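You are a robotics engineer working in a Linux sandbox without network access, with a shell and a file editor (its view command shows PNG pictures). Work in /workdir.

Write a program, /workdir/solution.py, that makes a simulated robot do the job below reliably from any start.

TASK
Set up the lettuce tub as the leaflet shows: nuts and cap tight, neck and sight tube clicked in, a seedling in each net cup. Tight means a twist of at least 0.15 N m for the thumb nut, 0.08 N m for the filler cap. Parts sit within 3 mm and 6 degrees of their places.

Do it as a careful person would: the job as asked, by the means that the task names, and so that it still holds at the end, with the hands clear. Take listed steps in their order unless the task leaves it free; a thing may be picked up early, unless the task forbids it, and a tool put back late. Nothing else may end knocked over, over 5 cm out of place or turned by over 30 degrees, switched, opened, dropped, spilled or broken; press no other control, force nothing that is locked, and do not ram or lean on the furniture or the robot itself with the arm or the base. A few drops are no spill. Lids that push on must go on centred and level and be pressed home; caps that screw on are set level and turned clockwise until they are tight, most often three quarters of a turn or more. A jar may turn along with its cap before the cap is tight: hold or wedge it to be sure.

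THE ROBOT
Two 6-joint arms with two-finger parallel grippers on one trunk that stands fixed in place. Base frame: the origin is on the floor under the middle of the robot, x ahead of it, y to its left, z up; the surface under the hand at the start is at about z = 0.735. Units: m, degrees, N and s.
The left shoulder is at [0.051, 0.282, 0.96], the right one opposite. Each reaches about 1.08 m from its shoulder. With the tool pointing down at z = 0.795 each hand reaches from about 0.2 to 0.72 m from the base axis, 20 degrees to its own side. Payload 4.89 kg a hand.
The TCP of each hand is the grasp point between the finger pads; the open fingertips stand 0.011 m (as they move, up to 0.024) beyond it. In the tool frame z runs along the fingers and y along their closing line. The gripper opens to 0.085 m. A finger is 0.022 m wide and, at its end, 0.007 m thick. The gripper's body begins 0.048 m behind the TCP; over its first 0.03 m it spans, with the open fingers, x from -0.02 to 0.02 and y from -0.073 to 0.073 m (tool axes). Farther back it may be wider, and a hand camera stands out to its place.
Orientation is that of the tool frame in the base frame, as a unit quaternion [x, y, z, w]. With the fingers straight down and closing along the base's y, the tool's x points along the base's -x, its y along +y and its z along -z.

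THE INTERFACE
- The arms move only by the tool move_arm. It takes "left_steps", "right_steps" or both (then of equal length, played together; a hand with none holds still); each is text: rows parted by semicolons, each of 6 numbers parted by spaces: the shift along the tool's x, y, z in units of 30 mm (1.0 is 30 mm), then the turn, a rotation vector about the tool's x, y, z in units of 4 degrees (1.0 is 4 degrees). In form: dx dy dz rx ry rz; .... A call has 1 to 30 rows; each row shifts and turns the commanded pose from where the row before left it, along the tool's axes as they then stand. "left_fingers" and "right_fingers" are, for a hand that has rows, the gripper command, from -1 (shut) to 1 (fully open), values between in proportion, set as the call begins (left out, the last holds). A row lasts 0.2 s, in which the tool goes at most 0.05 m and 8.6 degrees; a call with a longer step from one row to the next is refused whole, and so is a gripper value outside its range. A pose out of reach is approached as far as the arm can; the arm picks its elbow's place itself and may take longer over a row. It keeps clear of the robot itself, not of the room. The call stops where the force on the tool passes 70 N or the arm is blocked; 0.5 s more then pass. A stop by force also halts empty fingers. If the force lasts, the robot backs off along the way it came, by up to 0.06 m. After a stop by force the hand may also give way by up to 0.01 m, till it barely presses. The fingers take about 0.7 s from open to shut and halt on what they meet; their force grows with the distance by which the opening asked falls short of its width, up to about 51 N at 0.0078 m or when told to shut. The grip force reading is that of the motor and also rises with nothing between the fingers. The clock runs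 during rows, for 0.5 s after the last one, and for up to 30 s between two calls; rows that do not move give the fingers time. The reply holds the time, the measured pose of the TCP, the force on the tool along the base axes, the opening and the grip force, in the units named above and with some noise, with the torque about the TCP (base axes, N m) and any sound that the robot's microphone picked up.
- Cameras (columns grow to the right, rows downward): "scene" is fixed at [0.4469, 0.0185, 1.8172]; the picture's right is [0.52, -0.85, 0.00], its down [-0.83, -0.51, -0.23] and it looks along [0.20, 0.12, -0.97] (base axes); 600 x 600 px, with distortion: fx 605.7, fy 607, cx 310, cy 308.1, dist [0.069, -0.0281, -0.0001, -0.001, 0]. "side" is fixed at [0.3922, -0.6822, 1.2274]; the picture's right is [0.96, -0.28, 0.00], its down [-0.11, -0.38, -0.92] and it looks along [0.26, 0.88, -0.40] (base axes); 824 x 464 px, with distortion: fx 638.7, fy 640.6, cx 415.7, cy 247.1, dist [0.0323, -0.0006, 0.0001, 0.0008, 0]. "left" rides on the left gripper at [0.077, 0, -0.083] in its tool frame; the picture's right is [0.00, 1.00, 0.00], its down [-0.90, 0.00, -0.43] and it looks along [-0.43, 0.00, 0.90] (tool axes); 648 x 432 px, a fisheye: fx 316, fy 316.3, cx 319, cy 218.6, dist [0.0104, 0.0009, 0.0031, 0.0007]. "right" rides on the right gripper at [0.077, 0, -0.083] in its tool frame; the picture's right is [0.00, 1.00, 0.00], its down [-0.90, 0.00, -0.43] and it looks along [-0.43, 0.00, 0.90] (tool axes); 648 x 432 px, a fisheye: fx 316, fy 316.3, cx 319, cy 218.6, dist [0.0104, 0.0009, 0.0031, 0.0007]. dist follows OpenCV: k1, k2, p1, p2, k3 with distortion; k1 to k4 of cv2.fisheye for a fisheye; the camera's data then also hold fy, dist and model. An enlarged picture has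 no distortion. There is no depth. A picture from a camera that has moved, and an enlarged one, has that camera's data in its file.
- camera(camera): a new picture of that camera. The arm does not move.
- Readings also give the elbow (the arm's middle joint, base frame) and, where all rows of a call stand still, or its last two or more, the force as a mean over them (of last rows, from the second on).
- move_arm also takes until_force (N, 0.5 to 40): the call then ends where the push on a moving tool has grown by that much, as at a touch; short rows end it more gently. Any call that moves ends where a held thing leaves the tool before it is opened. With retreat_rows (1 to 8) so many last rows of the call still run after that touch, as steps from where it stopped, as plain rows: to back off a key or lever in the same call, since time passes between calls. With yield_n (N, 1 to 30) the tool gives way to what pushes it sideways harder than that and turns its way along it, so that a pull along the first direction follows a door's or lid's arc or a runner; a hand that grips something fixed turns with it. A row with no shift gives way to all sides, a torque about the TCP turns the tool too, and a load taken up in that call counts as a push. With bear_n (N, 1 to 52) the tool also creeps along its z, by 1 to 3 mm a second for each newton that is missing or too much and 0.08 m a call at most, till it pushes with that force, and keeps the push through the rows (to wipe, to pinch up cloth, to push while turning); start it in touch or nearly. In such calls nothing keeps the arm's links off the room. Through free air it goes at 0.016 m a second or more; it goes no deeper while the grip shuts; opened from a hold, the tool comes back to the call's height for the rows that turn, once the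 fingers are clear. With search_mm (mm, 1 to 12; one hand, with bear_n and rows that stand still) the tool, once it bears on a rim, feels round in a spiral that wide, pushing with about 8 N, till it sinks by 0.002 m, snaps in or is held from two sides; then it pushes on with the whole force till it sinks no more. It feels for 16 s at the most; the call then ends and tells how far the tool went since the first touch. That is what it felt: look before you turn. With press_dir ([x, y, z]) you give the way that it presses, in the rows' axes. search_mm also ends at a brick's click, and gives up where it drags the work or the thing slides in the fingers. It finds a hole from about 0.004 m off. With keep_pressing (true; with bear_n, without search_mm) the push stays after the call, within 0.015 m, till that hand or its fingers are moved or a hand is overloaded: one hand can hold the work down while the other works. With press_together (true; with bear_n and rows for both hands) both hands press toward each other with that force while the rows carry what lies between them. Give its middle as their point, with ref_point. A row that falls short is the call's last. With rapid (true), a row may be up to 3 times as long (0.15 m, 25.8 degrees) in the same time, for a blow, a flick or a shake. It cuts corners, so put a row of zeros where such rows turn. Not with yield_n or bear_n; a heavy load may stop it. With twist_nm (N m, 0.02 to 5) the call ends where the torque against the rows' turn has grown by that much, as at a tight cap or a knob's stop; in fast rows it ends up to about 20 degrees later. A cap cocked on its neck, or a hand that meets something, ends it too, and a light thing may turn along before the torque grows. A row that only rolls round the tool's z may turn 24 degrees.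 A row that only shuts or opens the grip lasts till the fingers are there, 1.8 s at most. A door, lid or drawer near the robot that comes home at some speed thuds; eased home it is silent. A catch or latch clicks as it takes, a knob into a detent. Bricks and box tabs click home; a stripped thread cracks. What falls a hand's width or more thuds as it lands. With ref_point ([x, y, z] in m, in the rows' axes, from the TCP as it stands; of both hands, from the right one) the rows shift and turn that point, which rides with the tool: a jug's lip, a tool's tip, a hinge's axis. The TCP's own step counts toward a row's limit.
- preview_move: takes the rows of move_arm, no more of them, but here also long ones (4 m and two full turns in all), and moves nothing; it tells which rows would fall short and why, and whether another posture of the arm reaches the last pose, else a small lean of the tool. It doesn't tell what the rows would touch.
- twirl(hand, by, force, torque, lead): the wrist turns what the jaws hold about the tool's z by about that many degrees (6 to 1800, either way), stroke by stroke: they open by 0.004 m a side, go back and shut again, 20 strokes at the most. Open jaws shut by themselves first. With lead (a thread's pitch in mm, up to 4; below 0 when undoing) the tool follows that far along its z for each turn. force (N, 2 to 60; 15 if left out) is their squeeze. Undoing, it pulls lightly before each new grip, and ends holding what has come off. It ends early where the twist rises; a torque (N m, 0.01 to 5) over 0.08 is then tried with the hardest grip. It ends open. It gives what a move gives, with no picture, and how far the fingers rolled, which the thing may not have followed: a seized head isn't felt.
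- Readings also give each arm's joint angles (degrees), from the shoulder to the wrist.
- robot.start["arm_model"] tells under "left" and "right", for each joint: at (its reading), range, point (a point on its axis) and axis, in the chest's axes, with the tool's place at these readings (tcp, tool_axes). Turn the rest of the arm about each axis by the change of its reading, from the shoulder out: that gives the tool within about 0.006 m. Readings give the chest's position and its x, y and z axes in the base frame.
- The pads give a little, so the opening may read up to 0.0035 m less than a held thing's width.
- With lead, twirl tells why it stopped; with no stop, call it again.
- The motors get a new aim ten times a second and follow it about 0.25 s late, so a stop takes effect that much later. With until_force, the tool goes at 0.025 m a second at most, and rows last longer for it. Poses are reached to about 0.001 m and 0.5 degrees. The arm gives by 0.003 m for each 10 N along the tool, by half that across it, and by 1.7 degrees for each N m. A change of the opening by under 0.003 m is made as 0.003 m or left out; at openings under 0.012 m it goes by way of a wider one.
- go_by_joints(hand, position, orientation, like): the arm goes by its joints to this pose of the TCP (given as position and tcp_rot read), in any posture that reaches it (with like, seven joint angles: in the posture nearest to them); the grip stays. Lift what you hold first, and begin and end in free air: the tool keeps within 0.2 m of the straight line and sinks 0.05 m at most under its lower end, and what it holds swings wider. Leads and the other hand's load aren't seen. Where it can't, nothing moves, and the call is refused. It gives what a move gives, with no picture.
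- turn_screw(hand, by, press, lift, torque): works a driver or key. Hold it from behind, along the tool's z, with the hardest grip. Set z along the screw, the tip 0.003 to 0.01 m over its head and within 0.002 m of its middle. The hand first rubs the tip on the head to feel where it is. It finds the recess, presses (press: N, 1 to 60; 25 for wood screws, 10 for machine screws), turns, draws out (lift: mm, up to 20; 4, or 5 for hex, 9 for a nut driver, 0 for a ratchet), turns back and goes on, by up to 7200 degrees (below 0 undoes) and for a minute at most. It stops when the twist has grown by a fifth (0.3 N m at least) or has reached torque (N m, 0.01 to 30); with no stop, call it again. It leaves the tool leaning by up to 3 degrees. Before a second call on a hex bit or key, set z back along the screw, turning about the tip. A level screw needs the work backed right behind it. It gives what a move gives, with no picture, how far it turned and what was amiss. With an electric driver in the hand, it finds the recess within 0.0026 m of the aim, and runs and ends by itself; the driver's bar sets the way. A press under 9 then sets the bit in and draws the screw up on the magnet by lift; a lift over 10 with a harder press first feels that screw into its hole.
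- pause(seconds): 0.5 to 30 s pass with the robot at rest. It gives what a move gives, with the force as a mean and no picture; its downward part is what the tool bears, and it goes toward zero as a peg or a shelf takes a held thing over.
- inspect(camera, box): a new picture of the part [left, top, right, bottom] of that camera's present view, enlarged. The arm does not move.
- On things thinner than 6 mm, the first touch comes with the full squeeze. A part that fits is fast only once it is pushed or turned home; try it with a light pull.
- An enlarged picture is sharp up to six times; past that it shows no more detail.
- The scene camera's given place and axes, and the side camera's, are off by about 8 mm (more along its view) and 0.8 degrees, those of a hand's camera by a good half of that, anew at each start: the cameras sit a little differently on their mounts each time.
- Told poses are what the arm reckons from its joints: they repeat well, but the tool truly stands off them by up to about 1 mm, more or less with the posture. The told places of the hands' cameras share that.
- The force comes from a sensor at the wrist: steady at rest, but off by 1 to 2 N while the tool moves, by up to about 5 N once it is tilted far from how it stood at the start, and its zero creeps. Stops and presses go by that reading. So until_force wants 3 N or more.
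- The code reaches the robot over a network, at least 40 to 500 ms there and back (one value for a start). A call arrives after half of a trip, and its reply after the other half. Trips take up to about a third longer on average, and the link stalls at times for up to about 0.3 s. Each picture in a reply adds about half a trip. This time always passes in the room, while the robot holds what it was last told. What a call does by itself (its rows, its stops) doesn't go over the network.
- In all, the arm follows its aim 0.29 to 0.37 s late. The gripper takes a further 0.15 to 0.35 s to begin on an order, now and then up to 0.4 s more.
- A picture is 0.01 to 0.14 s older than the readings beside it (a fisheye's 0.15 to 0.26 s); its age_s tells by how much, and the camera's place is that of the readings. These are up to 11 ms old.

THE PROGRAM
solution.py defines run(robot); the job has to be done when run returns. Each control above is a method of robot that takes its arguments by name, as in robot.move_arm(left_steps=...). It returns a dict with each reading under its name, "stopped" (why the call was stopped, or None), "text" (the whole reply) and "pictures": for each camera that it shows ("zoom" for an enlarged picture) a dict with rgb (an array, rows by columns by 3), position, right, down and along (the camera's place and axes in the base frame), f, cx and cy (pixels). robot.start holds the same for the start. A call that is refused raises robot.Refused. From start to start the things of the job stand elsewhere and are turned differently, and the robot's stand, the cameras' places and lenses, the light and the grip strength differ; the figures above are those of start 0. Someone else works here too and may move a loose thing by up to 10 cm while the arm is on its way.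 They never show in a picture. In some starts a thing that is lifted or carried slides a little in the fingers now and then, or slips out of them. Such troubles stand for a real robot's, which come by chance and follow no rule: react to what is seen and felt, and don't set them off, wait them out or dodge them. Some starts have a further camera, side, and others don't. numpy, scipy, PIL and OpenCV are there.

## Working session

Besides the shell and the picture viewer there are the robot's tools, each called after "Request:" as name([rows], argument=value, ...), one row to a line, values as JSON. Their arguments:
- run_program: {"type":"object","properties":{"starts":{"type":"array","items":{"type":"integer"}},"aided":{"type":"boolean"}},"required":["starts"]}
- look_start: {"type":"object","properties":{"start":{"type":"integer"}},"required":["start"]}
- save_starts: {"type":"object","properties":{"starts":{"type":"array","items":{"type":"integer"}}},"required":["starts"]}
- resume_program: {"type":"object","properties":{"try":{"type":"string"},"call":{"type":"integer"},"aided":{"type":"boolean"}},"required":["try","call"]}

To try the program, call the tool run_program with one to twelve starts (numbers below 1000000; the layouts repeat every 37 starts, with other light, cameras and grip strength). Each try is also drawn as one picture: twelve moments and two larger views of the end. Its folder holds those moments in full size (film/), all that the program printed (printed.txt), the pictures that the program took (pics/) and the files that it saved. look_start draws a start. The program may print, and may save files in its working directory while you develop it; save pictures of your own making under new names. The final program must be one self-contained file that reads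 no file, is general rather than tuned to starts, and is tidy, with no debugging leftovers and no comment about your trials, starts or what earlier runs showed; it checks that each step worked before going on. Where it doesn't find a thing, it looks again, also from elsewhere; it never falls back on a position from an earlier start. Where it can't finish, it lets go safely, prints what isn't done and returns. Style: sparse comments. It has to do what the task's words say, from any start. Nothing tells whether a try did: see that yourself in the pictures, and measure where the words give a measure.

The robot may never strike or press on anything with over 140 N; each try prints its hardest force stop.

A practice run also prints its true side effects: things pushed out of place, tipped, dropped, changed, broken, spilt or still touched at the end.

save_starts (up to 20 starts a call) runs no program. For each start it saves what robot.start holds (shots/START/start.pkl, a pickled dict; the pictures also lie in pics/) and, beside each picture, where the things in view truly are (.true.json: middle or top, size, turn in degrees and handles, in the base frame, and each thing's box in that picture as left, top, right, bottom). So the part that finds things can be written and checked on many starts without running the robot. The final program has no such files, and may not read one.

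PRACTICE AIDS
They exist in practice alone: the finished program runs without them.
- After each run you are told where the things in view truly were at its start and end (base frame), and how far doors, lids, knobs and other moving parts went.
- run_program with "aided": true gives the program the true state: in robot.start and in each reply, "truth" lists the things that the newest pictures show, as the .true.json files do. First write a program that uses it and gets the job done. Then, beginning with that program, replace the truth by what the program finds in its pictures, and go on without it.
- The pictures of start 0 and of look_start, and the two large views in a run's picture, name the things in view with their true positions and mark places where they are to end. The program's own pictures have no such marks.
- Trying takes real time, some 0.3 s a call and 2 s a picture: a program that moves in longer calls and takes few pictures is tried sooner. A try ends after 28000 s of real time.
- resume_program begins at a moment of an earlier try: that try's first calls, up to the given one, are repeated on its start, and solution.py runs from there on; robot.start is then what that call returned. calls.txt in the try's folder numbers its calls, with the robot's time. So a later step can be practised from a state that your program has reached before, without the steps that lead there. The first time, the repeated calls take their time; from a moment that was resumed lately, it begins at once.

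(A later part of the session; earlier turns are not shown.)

```bash
cd /workdir && cat src/7_job.py
```

```text
# ---------------------------------------------------------------- the job

class Job(Hands):
    """The leaflet's steps. Heights are in mm over a part's final place."""

    @property
    def popped(self):
        return self.sounds[-1:] == ['pop']

    def insert(self, above, rim, rest=0):
        """Brings the load in from above, past the height where a rim may catch it, to where it comes to rest."""
        arm, goal, shape = self.arm, self.way.goal, self.way.goal.shape
        p, R = self.tool_for(goal)
        self.travel(p + (above + 12) * MM * UP, R)
        view = arm.look(goal.p + rim * MM * UP, 0.075)
        if shape not in (FLOAT, LID, TUBE):
            held = self.refit_load(view)
            if held.score < 0.3 or held.tilt > 12 and shape is not SEEDLING:
                raise Trouble(f'the {shape.name} sits badly in the fingers')
        if shape is not LID:
            goal.p = goal.p + self.bench.drift(view, arm.held, goal)
        p, R = self.tool_for(goal)
        arm.adjust(p * [1, 1, 0] + arm.p * UP, R)
        if not arm.feel_down(p[2] + (rim + 3) * MM):
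            arm.adjust(p + (rim + 3) * MM * UP, R)
            arm.feel_down(p[2] + (rest - 2.5) * MM, min(rim + 5, 14) * MM)
        if 'left the tool' in arm.stopped:
            raise Trouble(f'the {shape.name} left the fingers')
        caught = p[2] + (rest + min((rim - rest) / 2, 5)) * MM
        if arm.p[2] > caught and shape is not SEEDLING:
            arm.press(8, search_mm=4)
        if arm.p[2] > caught + 1.5 * MM or norm((arm.p - p)[:2]) > 5.5 * MM:
            raise Trouble(f'the {shape.name} did not go in')

    def drop_in(self, above, rim, rest=0):
        self.insert(above, rim, rest)
        self.let_go()

    def click_in(self, above, rim):
        self.insert(above, rim, 1.6)
        self.sounds.clear()
        for search in ({}, {'search_mm': 4}):
            self.arm.press(50, **search)
            if self.sounds[-1:] == ['snap']:
                return self.let_go()
        raise Trouble(f'the {self.arm.load.shape.name} did not click')

    def press_on(self, part):
        """Presses on a part's top with shut fingers."""
        arm = self.arm
        p = part.p + (part.shape.height + tip_depth(0)) * UP
        self.travel(p + 0.025 * UP, arm.axes(p, -UP, arm.roll(arm.p, arm.R)), 0)
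        arm.feel_down(p[2] - 3 * MM, 9 * MM)
        arm.press(50)
        arm.line(p + 0.025 * UP)

    def centre_on(self, part):
        """Brings the open fingers round a part on its thread, after pressing home the neck if that popped out."""
        arm, grip = self.arm, self.way.grip
        p = part.p + grip.p[2] * UP
        if self.popped:
            arm.grip(grip.opening)
            arm.line(p + 0.04 * UP, step=0.01)
            self.press_on(part)
            arm.grip(grip.opening)
            arm.feel_down(p[2])
        if norm((p - arm.p)[:2]) > 2 * MM:
            arm.grip(grip.opening)
            arm.adjust(p, arm.R)

    def screw_on(self, rim, pitch, torque):
        arm, goal, gone = self.arm, self.way.goal, 0
        self.sounds.clear()
        self.insert(rim, rim, THREAD)
        for _ in range(8):
            self.centre_on(Thing(goal.shape, goal.p + max(THREAD - gone, 0) * MM * UP, goal.R))
            gone += arm.twirl(1800, pitch, torque=torque)
            if not self.popped and (arm.stopped or gone > 2 * THREAD):
                break
        if 'torque asked' in arm.stopped and gone > 0.75 * THREAD and not self.popped:
            return self.let_go()
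        for _ in range(4):
            arm.twirl(-1800, -pitch)
            if arm.stopped:
                break
        arm.grip(self.way.grip.ask)
        raise Trouble(f'the {goal.shape.name} did not run down its thread')

    def steps(self):
        """Each part, its place, how far the fingers may lean on it, and how it is fitted."""
        yield FLOAT, (*RING_AT, BASIN[5]), 10, lambda: self.drop_in(10, 10)
        yield LID, (0, 0, LID_TOP), 0, lambda: self.drop_in(29, 17)
        for at in STUDS:
            yield NUT, (*at, -0.2), 0, lambda: self.screw_on(13, 1, 0.25)
        yield TUBE, (*RING_AT, -5.9), 0, lambda: self.click_in(30.5, 5.9)
        yield NECK, (*NECK_AT, -7.5), 0, lambda: self.click_in(7.5, 7.5)
        yield CAP, (*NECK_AT, 6.8), 0, lambda: self.screw_on(10.7, 2, 0.13)
        for at in CUPS_AT:
            yield CUP, (*at, -34.4), 20, lambda: self.drop_in(34.4, 34.4)
        for at in CUPS_AT:
            yield SEEDLING, (*at, -27), 20, lambda: self.drop_in(39, 39, 2.5)

    def in_place(self, goal):
        """Whether a part that is only set in shows in its place, from here or from either side."""
        if self.bench.shows_in_place(goal, self.arm.look(goal.middle, 0.06)):
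            return True
        self.turn_to(goal.middle)
        return any(self.bench.shows_in_place(goal, self.view(goal.middle, 0.06, 0.17, roll)) for roll in (70, -70))

    def fit(self, shape, at, lean, method):
        bench = self.bench
        base = bench.lid if bench.closed else bench.tub
        goal = Thing(shape, base.at(*at), base.R)
        for attempt in range(8):
            try:
                if attempt:
                    self.recover()
                    if shape in MARKS and self.in_place(goal):
                        break
                self.fetch(goal, lean)
                method()
                if shape not in MARKS or self.in_place(goal):
                    break
                raise Trouble(f'the {shape.name} does not show in its place')
            except (Trouble, ValueError) as trouble:
                print(f'Trying again: {trouble}.')
        else:
            raise Trouble(f'the {shape.name} could not be fitted')
        if shape is LID:
            self.check_lid(goal)
        bench.loose = [t for t in bench.loose if not t.overlaps(goal)]
        bench.fitted.append(goal)

    def check_lid(self, goal):
        self.bench.lid, height = goal, goal.p[2]
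        views = [self.view(goal.p, 0.16, 0.16, roll) for roll in (60, -60)]
        if align(goal, views, 2 * FLAT + [0, 0, 2, 0, 0, 1]) < 0.2 or abs(goal.p[2] - height) > 4 * MM:
            raise Trouble('the lid does not lie on the tub')
        goal.p = goal.p * [1, 1, 0] + height * UP

    def review(self):
        """Makes good what has been disturbed since it was fitted."""
        bench = self.bench
        self.turn_to(bench.lid.p)
        self.view(bench.lid.p, 0.16, 0.2)
        lost = [t for t in bench.done(SEEDLING) if not self.in_place(t)]
        bench.fitted = [t for t in bench.fitted if t not in lost]
        for shape, at, *rest in self.steps():
            if shape is SEEDLING and any(norm(t.p - bench.lid.at(*at)) < MM for t in lost):
                self.fit(shape, at, *rest)
        for part in bench.done(CAP) + bench.done(TUBE):
            if self.popped:
                self.turn_to(part.p)
                self.press_on(part)
        if self.popped:
            raise Trouble('the neck or the sight tube has popped out')

    def assemble(self):
        for attempt in range(3):
            with suppress(*[Trouble] * (attempt < 2)):
                self.survey()
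                break
        for step in self.steps():
            self.fit(*step)
        self.review()


def run(robot):
    job = Job(robot)
    try:
        job.assemble()
    except Trouble as trouble:
        left = [shape.name for shape, *_ in job.steps()][len(job.bench.fitted) if job.bench else 0:]
        print(f'Stopped: {trouble}. Not fitted: {", ".join(left) or "nothing"}.')
    job.withdraw()
```

```bash
cd /workdir && cat src/2_vision.py src/3_bench.py
```

```text
# ---------------------------------------------------------------- vision

CAMERA_AT = np.array([77, 0, -83]) * MM
CAMERA_AXES = turn([0, -25.5, 0]) @ turn([0, 0, 90])
UNSURE = 0.35


def tip_depth(width):
    """How far the fingertips stand beyond the TCP."""
    return 0.0245 - 0.05715 + np.sqrt(0.05715 ** 2 - (width / 2 - 0.0054) ** 2)


class Camera:
    """What is learnt of a hand camera: how it sits off its told place, and its colour cast."""

    def __init__(self):
        self.shift, self.twist, self.cast = np.zeros(3), np.eye(3), np.zeros(3)


class View:
    """An enlarged picture from a hand camera."""

    def __init__(self, picture, camera, width):
        self.camera, self.width = camera, width
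        self.rgb = np.ascontiguousarray(picture['rgb'], np.uint8)
        self.f, self.centre = picture['f'], np.array([picture['cx'], picture['cy']]) - 0.5
        self.told_eye = np.array(picture['position'])
        self.told_axes = frame(np.array(picture['along']), np.array(picture['right']))
        self.tool_R = self.told_axes @ CAMERA_AXES.T
        self.tool_p = self.told_eye - self.tool_R @ CAMERA_AT
        self.weigh()

    @property
    def eye(self):
        return self.told_eye + self.told_axes @ self.camera.shift

    @property
    def axes(self):
        return self.told_axes @ self.camera.twist

    def project(self, points):
        local = (points - self.eye) @ self.axes
        return local[..., :2] * (self.f / np.maximum(local[..., 2:], 0.01)) + self.centre

    def rays(self, pixels):
        return unit(np.insert((pixels - self.centre) / self.f, 2, 1, -1)) @ self.axes.T

    def index(self, pixels):
        """Rows and columns; what lies outside the picture falls on its border."""
        column, row = np.moveaxis(np.clip(pixels + 0.5, 0, np.array(self.rgb.shape[1::-1]) - 1).astype(int), -1, 0)
        return row, column

    def cover(self, mask, points):
        pixels = np.clip(self.project(points), -9000, 9000).astype(np.int32)
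        cv2.fillConvexPoly(mask, cv2.convexHull(pixels), 1)
        return mask

    def screen(self, things):
        """From now on what lies within the outlines of these things counts as hidden."""
        self.hidden = self.blind.astype(np.uint8)
        for thing in things:
            self.cover(self.hidden, thing.hull)

    def grain(self, thing):
        return norm(thing.middle - self.eye) / self.f / max(self.shows(thing), 0.01) ** 4

    def allows(self, thing):
        """Whether the thing shows where it is thought to be, or may be hidden there."""
        return likeness(thing.shape, thing.p[None], thing.R[None], [self])[0] > 0.65 * self.shows(thing) - 0.2

    def shows(self, thing):
        """The share of a thing that is in plain sight."""
        points = thing.shape.spots(thing.p[None], thing.R[None], self.eye)[0][0, :48]
        return 1 - self.hidden[self.index(self.project(points))].mean()

    def log(self):
        return np.log(cv2.GaussianBlur(self.rgb.astype(np.float32), (0, 0), 0.8) + 12)

    def weigh(self):
        """Marks what the fingers hide, and rates how well each pixel shows each colour."""
        blind = np.pad(np.zeros(np.array(self.rgb.shape[:2]) - 6, np.uint8), 3, constant_values=1)
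        y, z = self.width / 2 / MM, tip_depth(self.width) / MM
        for side in (-1, 1):
            for half, corners in ((12, [(y - 1, z + 1), (y + 9, z + 1), (y + 16, z - 20), (y - 1, z - 38)]),
                                  (15, [(y - 1, z - 38), (y + 16, z - 20), (y + 33, z - 48), (68, -80), (10, -80)])):
                points = np.array([(s * half, side * a, b) for a, b in corners for s in (-1, 1)]) * MM
                self.cover(blind, placed(points, self.tool_p, self.tool_R))
        self.blind, self.hidden = blind > 0, blind
        red, green, blue = np.moveaxis(self.log() - self.camera.cast.astype(np.float32), -1, 0)
        light = (red + green + blue) / 3
        red, blue, light = red - green, blue - green, light - np.percentile(light[~self.blind][::7], 70)
        self.evidence = np.empty((PIT + 1, *light.shape), np.uint8)
        size = int(0.009 * self.f / (self.eye[2] - 0.75)) | 1
        pits = cv2.morphologyEx(light, cv2.MORPH_BLACKHAT, np.ones((size, size)))
        self.evidence[PIT] = 255 * np.clip((pits - 0.1) / 0.25, 0, 1)
        for layer, (hue, width, widening, strength, lightness) in zip(self.evidence, COLOURS.values()):
            c, s, _ = heading(hue).tolist()
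            along, across = c * red + s * blue, np.abs(c * blue - s * red)
            margin = np.min([width + widening * along - across, along - strength[0], strength[1] - along - 0.15 * light,
                             (light - lightness[0]) / 6, (lightness[1] - light) / 6], 0)
            layer[:] = 255 * np.clip(0.5 + margin / 0.05, 0, 1)

    def sample(self, pixels):
        x, y = np.moveaxis(pixels.astype(np.float32), -1, 0)
        return cv2.remap(self.rgb, x, y, cv2.INTER_LINEAR, borderMode=cv2.BORDER_REPLICATE).astype(np.float32)


def balance(views, table):
    """Sets their camera's colour cast from points on the bare table."""
    shades = []
    for view in views:
        index = view.index(view.project(table))
        shades.append(view.log()[index][~view.blind[index]])
    shades = np.concatenate(shades)
    views[0].camera.cast = np.median(shades - shades[:, 1:2], 0) - TABLE_HUE
    for view in views:
        view.weigh()


def likeness(shape, p, R, views):
    """For many poses, how well the shape's colours fill its outline and stop there."""
    total = 0
    for view in views:
        points, colour = shape.spots(p, R, view.eye)
        index = view.index(view.project(points))
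        evidence = np.where(view.hidden[index], UNSURE, view.evidence[(colour, *index)] / 255)
        total = total + evidence[:, :48].mean(1) - 0.7 * evidence[:, 48:].mean(1)
    return total / len(views)


def settle(thing, views, slack, axes=np.eye(3)):
    """Shakes a thing into the pose of best likeness; slack is in mm along and degrees about the axes."""
    shape, mean, scatter = thing.shape, np.zeros(6), np.eye(6)
    for _ in range(5):
        steps = RNG.multivariate_normal(mean, scatter, 100)
        steps[0] = mean
        R = turn(steps[:, 3:] * slack[3:] @ axes.T) @ thing.R
        p = thing.middle + steps[:, :3] * slack[:3] @ axes.T * MM - R @ shape.middle
        scores = likeness(shape, p, R, views)
        best = np.argsort(0.01 * dot(steps, steps) - scores)[:15]
        mean, scatter = steps[best].mean(0), 0.7 * np.cov(steps[best].T) + 0.3 * scatter
    thing.p, thing.R, thing.score = p[best[0]], R[best[0]], scores[best[0]]


def match(thing, view, reach):
    """Finds the thing's edges in a view: points, normals of their planes of sight, weights, outline's length."""
    points, tangent, outward, colour = thing.shape.edges(thing.p, thing.R, view.eye)
    pixels = view.project(points)
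    keep = view.hidden[view.index(pixels)] == 0
    if not keep.any():
        return np.zeros((0, 3)), np.zeros((0, 3)), np.zeros(0), 0
    points, tangent, outward, colour, pixels = (v[keep] for v in (points, tangent, outward, colour, pixels))
    along = unit(view.project(points + 1e-4 * tangent) - pixels)
    across = along[:, ::-1] * [1, -1]
    facing = np.sign(dot(view.project(points + 1e-4 * outward) - pixels, across))
    span = max(reach * MM * view.f / norm(thing.middle - view.eye), 1.5)
    pitch = max(0.5, span / 12)
    t = pitch * np.arange(-int(span / pitch) - 8, int(span / pitch) + 9)
    line = pixels[:, None] + t[:, None] * across[:, None]
    shades = sum(view.sample(line + k * pitch * along[:, None]) for k in (-2, 0, 2)) / 3
    change = gaussian_filter1d(shades, 1.8, 1, 1) / np.sqrt(shades.mean(2, keepdims=True) + 20)
    evidence = view.evidence[(colour[:, None], *view.index(line))] / 255
    beyond = facing[:, None] * t > 0
    own, other = (np.einsum('nt,ntc->nc', w / w.sum(1, keepdims=True), shades)
                  for w in ((evidence ** 2 + 0.01) * (1.05 - beyond), ((1 - evidence) ** 2 + 0.01) * (0.05 + beyond)))
    key = other - own
    key = unit(key - own * (dot(own, key) / (dot(own, own) + 3600))[:, None])  # blind to shading
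    inner = facing[:, None] == 0
    slope = np.where(inner, norm(change), np.maximum(facing[:, None] * dot(change, key[:, None]), 0))
    drop = np.clip(-10 * facing[:, None] * gaussian_filter1d(evidence, 4, 1, 1), 0, 1)
    worth = np.minimum(slope / 0.3, 1) * np.where(inner, 0.5 if reach < 1.5 else 0.1, 0.15 + drop)
    peak = (slope >= np.roll(slope, 1, 1)) & (slope > np.roll(slope, -1, 1)) & (np.abs(t) <= span)
    worth = worth * (peak & (view.hidden[view.index(line)] == 0))
    i = np.clip(np.argmax(worth * np.sqrt(slope) * np.exp(-0.7 * (t / span) ** 2), 1), 1, len(t) - 2)
    row = np.arange(len(i))
    a, b, c = (slope[row, i + k] for k in (-1, 0, 1))
    found = t[i] + pitch * np.clip(0.5 * (a - c) / np.minimum(a - 2 * b + c, -1e-9), -1, 1)
    normal = unit(np.cross(view.rays(pixels + found[:, None] * across), tangent))
    return points, normal, worth[row, i], np.count_nonzero(facing)


def align(thing, views, slack, axes=np.eye(3), reaches=(3, 2, 1.2, 0.8, 0.6), camera=None):
    """Fits a thing's edges, and a camera's seat if one is given. Returns a rating of the fit, near 1 if good."""
    start, unknowns = thing.copy(), 12 if camera else 6
    prior = np.diag(1 / np.r_[slack, 6, 6, 6, 1, 1, 1][:unknowns] ** 2)
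    for reach in reaches:
        rows, gaps, worth, outline = [], [], [], 0
        for view in views:
            points, normal, weight, outer = match(thing, view, reach)
            outline += outer
            arm, sight = points - thing.middle, points - view.eye
            rows.append(np.c_[normal @ axes, np.radians(np.cross(arm, normal) @ axes / MM),
                              -normal @ view.told_axes, np.radians(np.cross(normal, sight) @ view.told_axes / MM)])
            gaps.append(dot(normal, sight) / MM)
            worth.append(weight)
        rows, gaps, worth = np.concatenate(rows)[:, :unknowns], np.concatenate(gaps), np.concatenate(worth)
        if len(gaps) < 12:
            return 0.0
        gone = np.r_[(thing.middle - start.middle) @ axes / MM, turn_of(thing.R @ start.R.T) @ axes]
        if camera:
            gone = np.r_[gone, camera.shift / MM, turn_of(camera.twist)]
        step = np.zeros(unknowns)
        for scale in (0.8, 0.4, 0.25, 0.25):
            weight = worth / (1 + ((gaps + rows @ step) / (scale * reach)) ** 2) * 1200 * len(views) / len(gaps)
            step = -np.linalg.solve(rows.T * weight @ rows + prior, rows.T * weight @ gaps + prior @ gone)
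        middle = thing.middle + axes @ step[:3] * MM
        thing.R = turn(axes @ step[3:6]) @ thing.R
        thing.p = middle - thing.R @ thing.shape.middle
        if camera:
            camera.shift, camera.twist = camera.shift + step[6:9] * MM, turn(step[9:]) @ camera.twist
    fits = np.minimum(worth / 0.3, 1) / (1 + ((gaps + rows @ step) / max(0.35, 0.4 * reach)) ** 2)
    return (np.sum(fits) - 0.3 * len(fits)) / (0.5 * max(outline, 12))


def locate(shape, centre, distance, yaws, views):
    """Finds a level plate within some distance of a point, and turned by one of the yaws."""
    steps = np.arange(-distance, distance, 0.012)
    x, y, yaw = np.array(list(product(steps, steps, yaws))).T
    p, R = centre + np.c_[x, y, 0 * x], turn(yaw[:, None] * UP)
    scores = np.concatenate([likeness(shape, p[i:i + 2000], R[i:i + 2000], views) for i in range(0, len(p), 2000)])
    thing = Thing(shape, p[np.argmax(scores)], R[np.argmax(scores)])
    settle(thing, views, np.array([6, 6, 0.1, 0.01, 0.01, 4]))
    return thing


# ---------------------------------------------------------------- the bench

# Boxes in mm from the middle of the tub's rim: their ranges of x, y and z.
TABLE = (-385, 430, -650, 550, -999, -79)
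BOARD = (-120, 210, -430, 430, -99, -70)
BASIN = (-85, 85, -140, 140, -99, -66.5)
SOCKET = (157, 177, -384, -364, -99, -66.5)
CLOTH = (-95, 145, -650, -436, -99, -35)
RACK = (150, 190, -200, 200, -99, -60)
HOLDERS = [(150, 180, -308, -272, -99, -61), (147, 183, -397, -353, -99, -61)]
CLEATS = [(-100, -85, -82, 82, -99, -58), (85, 100, -82, 82, -99, -58), (-52, 52, -154, -140, -99, -58),
          (-52, 52, 140, 154, -99, -58)]
WALLS = [(425, 999, -999, 999, -999, 999), (-999, 999, 540, 999, -999, 999)]
FIXTURES = [TABLE, BOARD, CLOTH, RACK, *HOLDERS, *CLEATS, *WALLS]
LID_TOP = 6
COUNTS = {CUP: 6, SEEDLING: 6, FLOAT: 1, NECK: 1, CAP: 1, NUT: 2, TUBE: 1}
FLAT = np.array([1, 1, 0.005, 0.001, 0.001, 0.001])


def within(local, box, margin=0):
    x, y = local[..., 0], local[..., 1]
    return (x > box[0] - margin) & (x < box[1] + margin) & (y > box[2] - margin) & (y < box[3] + margin)


def tilted(tilts, step):
    """Axes with these tilts, towards all sides; and the tilt of each."""
    tilts, azimuths = np.array([(t, a) for t in tilts for a in range(0, 360, step if t % 180 else 360)], float).T
    return frame(leaning(tilts, azimuths), heading(azimuths + 90)), tilts


class Bench:
    """What is known of the things on the table."""

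    def __init__(self, tub):
        self.tub, self.lid, self.loose, self.fitted = tub, None, [], []
        self.leaflet = Thing(LEAFLET, tub.at(305, 15, 54), tub.R @ turn([0, -61.5, 0]))

    @property
    def closed(self):
        return self.lid in self.fitted

    def all(self, shape):
        return [t for t in [self.lid] + self.loose if t and t.shape is shape]

    def done(self, shape):
        return [t for t in self.fitted if t.shape is shape]

    def ground(self, points):
        local = self.tub.local(points)
        places = [within(local, box) for box in (BASIN, SOCKET, BOARD)]
        heights = [LID_TOP if self.closed else BASIN[5], SOCKET[5], BOARD[5]]
        return self.tub.p[2] + MM * np.select(places, heights, TABLE[5])

    def clearance(self, points, *but):
        """How far points are from everything known, in mm and up to about 80."""
        local = self.tub.local(points)
        low, high = local.reshape(-1, 3).min(0), local.reshape(-1, 3).max(0)
        found = np.full(points.shape[:-1], 99.0)
        for box in FIXTURES:
            if np.all(box[::2] < high + 30) and np.all(box[1::2] > low - 30):
                found = np.minimum(found, box_distance(local, box))
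        things = {self.tub, self.leaflet, self.lid, *self.loose, *self.fitted} - {None, *but}
        for thing in things | {t.copy(CROWN) for t in things if t.shape is SEEDLING}:
            corners = self.tub.local(thing.hull)
            near = np.all((local > corners.min(0) - 80) & (local < corners.max(0) + 80), -1)
            found[near] = np.minimum(found[near], thing.distance(points[near]))
        return found

    def screen(self, view, *but):
        view.screen([t for t in self.loose + self.fitted if t not in but and t.shape is not LID])

    def cover_leaflet(self, view, mask):
        stand = [self.leaflet.at(-5, y, -150) for y in (-250, 250)]
        return view.cover(mask, np.r_[1.05 * self.leaflet.hull - 0.05 * self.leaflet.p, stand])

    def find_leaflet(self, views):
        along = np.arange(-320, 320, 2)
        foot, white = np.array([self.leaflet.at(-135, y, 0) for y in along]), 0
        for view in views:
            view.screen([self.tub])
            index = view.index(view.project(foot))
            white = white + (view.evidence[WHITE][index] / 255 - 0.5) * ~view.blind[index]
        self.leaflet.p = self.leaflet.at(0, along[np.argmax(np.convolve(white, np.ones(210), 'same'))], 0)
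        align(self.leaflet, views, np.array([5, 5, 0.1, 0.01, 0.01, 1]), reaches=(10, 6, 4, 2))

    def blind_to(self, shape, view):
        """The part of a view in which a shape cannot be made out."""
        mask = self.cover_leaflet(view, view.hidden.copy())
        for white in {self.tub, self.lid} - {None} if shape is TUBE else ():
            view.cover(mask, white.hull)
        return mask

    def guesses(self, shape, view):
        """Poses at rest for which the shape's middle lies among its colours."""
        shut = self.blind_to(shape, view)
        step = max(int(0.4 * min(shape.radius, 0.02) * view.f / (view.eye[2] - self.tub.p[2] + 0.07)), 3)
        near = cv2.blur(view.evidence[shape.palette].max(0) * (1 - shut), (3 * step, 3 * step))
        return self.rests(shape, view, np.argwhere(near[::step, ::step] > 70)[:, ::-1] * float(step))

    def rests(self, shape, view, pixels):
        """The poses at rest in which the shape's middle shows at these pixels."""
        rays = view.rays(pixels)
        rays = rays[rays[:, 2] < -0.3][:, None]
        R, tilts = tilted(shape.rests, 30)
        floor = self.tub.p[2] + MM * (LID_TOP if self.closed else TABLE[5])
        for _ in range(3):
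            middle = view.eye + rays * ((floor + shape.sole(tilts) - view.eye[2]) / rays[..., 2])[..., None]
            floor = self.ground(middle)
        local = self.tub.local(middle)
        seed, rest = np.nonzero(within(local, TABLE, -30) & ~within(local, CLOTH) & (local[..., 0] < 330))
        return middle[seed, rest] - R[rest] @ shape.middle, R[rest]

    def best_pose(self, shape, p, R, scores, views):
        """Tries the ways of resting near the best guess, and lets the edges choose."""
        middle, axis, stereo = p + R @ shape.middle, R[..., 2], len(views) > 1
        upright = (axis[:, 2] > 0.99) & (np.abs(p[:, 2] - self.ground(p)) < MM)
        near = norm(middle - middle[np.argmax(scores)]) < 0.012 + shape.height / 4
        left, found = np.where(near & (scores > scores.max() - 0.35), 1 + scores + upright, -1), []
        while left.max() > 0 and len(found) < (8 if stereo else 4):
            i = np.argmax(left)
            left[upright if upright[i] else angle(axis, axis[i]) < (45 if stereo else 65)] = -1
            thing = Thing(shape, p[i], R[i])
            slack = 3 * FLAT if upright[i] else np.array([3, 3, 3 if stereo else 1, 10, 10, 10])
            settle(thing, views, slack)
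            edges = align(thing, views, slack / (1 if stereo else 3), reaches=(2, 1.2, 0.9, 0.7)[:3 + stereo])
            thing.score = likeness(shape, thing.p[None], thing.R[None], views)[0]
            usual = 0.05 * (thing.tilt < 120) + upright[i] * (0.04 if stereo else 0.22)
            found.append((thing.score + 0.3 * edges + usual, thing))
        return max(found, key=lambda v: v[0])[1]

    def keep(self, thing, view):
        self.screen(view)
        if not self.closed:
            view.cover(view.hidden, self.tub.hull)
        if view.allows(thing) and not any(thing.overlaps(other) for other in self.loose):
            self.loose.append(thing)

    def scan(self, view):
        """Brings the list of loose things up to date with a view."""
        known, self.loose = sorted(self.loose, key=lambda t: norm(t.middle - view.eye)), []
        view.screen([])
        for thing in [t for t in known if view.grain(t) > t.grain]:
            self.keep(thing, view)
        self.screen(view)
        guesses = {shape: self.guesses(shape, view) for shape, count in COUNTS.items() if count > len(self.done(shape))}
        for enough, shape in product((0.72, 0.55), guesses):
            p, R = guesses[shape]
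            while len(p):
                scores = likeness(shape, p, R, [view])
                p, R, scores = (v[scores > 0.3] for v in (p, R, scores))
                if not len(p) or scores.max() < enough - 0.2:
                    break
                thing = self.best_pose(shape, p, R, scores, [view])
                if thing.score < enough:
                    break
                thing.grain = view.grain(thing) * (0.85 / thing.score) ** 4
                self.loose.append(thing)
                view.cover(view.hidden, thing.hull)
            guesses[shape] = p, R
        for thing in known:
            self.keep(thing, view)

    def stand_up(self, thing, views, floor):
        """Refits a thing as standing straight at a height."""
        thing.p, thing.R = thing.middle * [1, 1, 0] + floor * UP, frame(UP, thing.R[:, 0])
        align(thing, views, 2 * FLAT, reaches=(2, 1.2, 0.8, 0.6))

    def face_leaves(self, thing, views):
        """Turns a standing seedling's x along its longest leaves."""
        yaws = np.arange(0.0, 360, 10)
        tips = thing.p + MM * np.array([r * heading(yaws) + h * UP for r, h in product((15, 17, 19), (70, 74, 78))])
        leafy = np.min([view.evidence[LEAF][view.index(view.project(tips))] for view in views], 0).mean(0)
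        x, y, _ = leafy @ heading(2 * yaws)
        thing.R = turn(np.degrees(np.arctan2(y, x)) / 2 * UP)

    def study(self, thing, views):
        """Works out from two views how a thing lies."""
        shape = thing.shape
        self.loose = [t for t in self.loose if t is thing or t.score > thing.score or not t.meets(thing)]
        for view in views:
            self.screen(view, thing)
            if shape is TUBE:
                view.hidden = self.blind_to(shape, view)
        p, R = map(np.concatenate, zip(self.guesses(shape, views[-1]), ([thing.p], [thing.R]),
                                       *[self.rests(shape, view, view.project(thing.middle[None])) for view in views]))
        near = norm(p + R @ shape.middle - thing.middle) < 0.015 + shape.height / 2
        p, R = p[near], R[near]
        sight = thing.middle - views[-1].eye
        p, R = np.r_[p, p + 6 * MM * sight / sight[2]], np.r_[R, R]
        found = self.best_pose(shape, p, R, likeness(shape, p, R, views), views)
        thing.p, thing.R, thing.score = found.p, found.R, found.score
        floor = min(self.ground(thing.p + 6 * MM * heading(np.arange(0.0, 360, 45))), key=lambda z: abs(z - thing.p[2]))
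        if thing.tilt < 8 and abs(thing.p[2] - floor) < 8 * MM:
            self.stand_up(thing, views, self.ground(thing.p) if shape is SEEDLING else floor)
            if shape is SEEDLING:
                self.face_leaves(thing, views)
        else:
            thing.R = frame(thing.axis, UP)
            thing.p = thing.p + max(np.max(self.ground(thing.middle) - thing.hull[:, 2]), 0) * UP

    def confirm(self, thing, view, earlier):
        """Refines a thing's pose with the last view before the grip."""
        before = thing.copy()
        self.screen(view, thing)
        if thing.shape is LID:
            align(thing, [view], np.array([3, 3, 0.5, 0.3, 0.3, 1]))
        elif thing.tilt < 1:
            settle(thing, [view], 1.5 * FLAT)
            self.stand_up(thing, [view], before.p[2])
        else:
            align(thing, earlier + [view, view], np.array([2, 2, 2, 6, 6, 6]))
        thing.score = likeness(thing.shape, thing.p[None], thing.R[None], [view])[0]
        if thing.score < 0.6 * view.shows(thing) - 0.1 or norm(thing.middle - before.middle) > 5 * MM:
            raise Trouble(f'the {thing.shape.name} is no longer where it was')

    def find_lid(self, views):
        points = []
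        for view in views:
            view.screen([self.tub])
            self.cover_leaflet(view, view.hidden)
            white = cv2.erode(view.evidence[WHITE] * (1 - view.hidden), np.ones((15, 15)))
            rays = view.rays(np.argwhere(white[::6, ::6] > 200)[:, ::-1] * 6.0)
            points.append(view.eye + rays * ((self.tub.p[2] - 0.055 - view.eye[2]) / rays[:, 2:]))
        points = np.concatenate(points)
        points = points[within(self.tub.local(points), TABLE, -45)]
        self.lid = None
        if len(points) > 100:
            lid = locate(LID, np.median(points, 0), 0.06, np.arange(0.0, 360, 6), views)
            if align(lid, views, np.array([9, 9, 4, 3, 3, 5]), reaches=(9, 6, 4, 2.5, 1.5, 1)) > 0.3:
                self.lid = lid

    def drift(self, view, held, goal):
        """How far off its known place the tub, the lid or the cup under a goal shows in this view."""
        base = self.lid if self.closed else self.tub
        self.screen(view)
        if goal.shape is SEEDLING:
            base = min(self.done(CUP), key=lambda t: norm(t.p - goal.p)).copy(COLLAR)
            view.screen(self.done(SEEDLING) + [held.copy(CROWN)])
        view.cover(view.hidden, held.hull)
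        seen = base.copy()
        align(seen, [view], 2 * FLAT)
        return seen.p - base.p

    def shows_in_place(self, goal, view):
        mark = goal.copy(MARKS[goal.shape])
        view.screen([t.copy(mark.shape) for t in self.done(goal.shape) if t is not goal])
        settle(mark, [view], 1.5 * FLAT)
        return mark.score > 0.55 and norm(mark.p - goal.p) < 5 * MM
```

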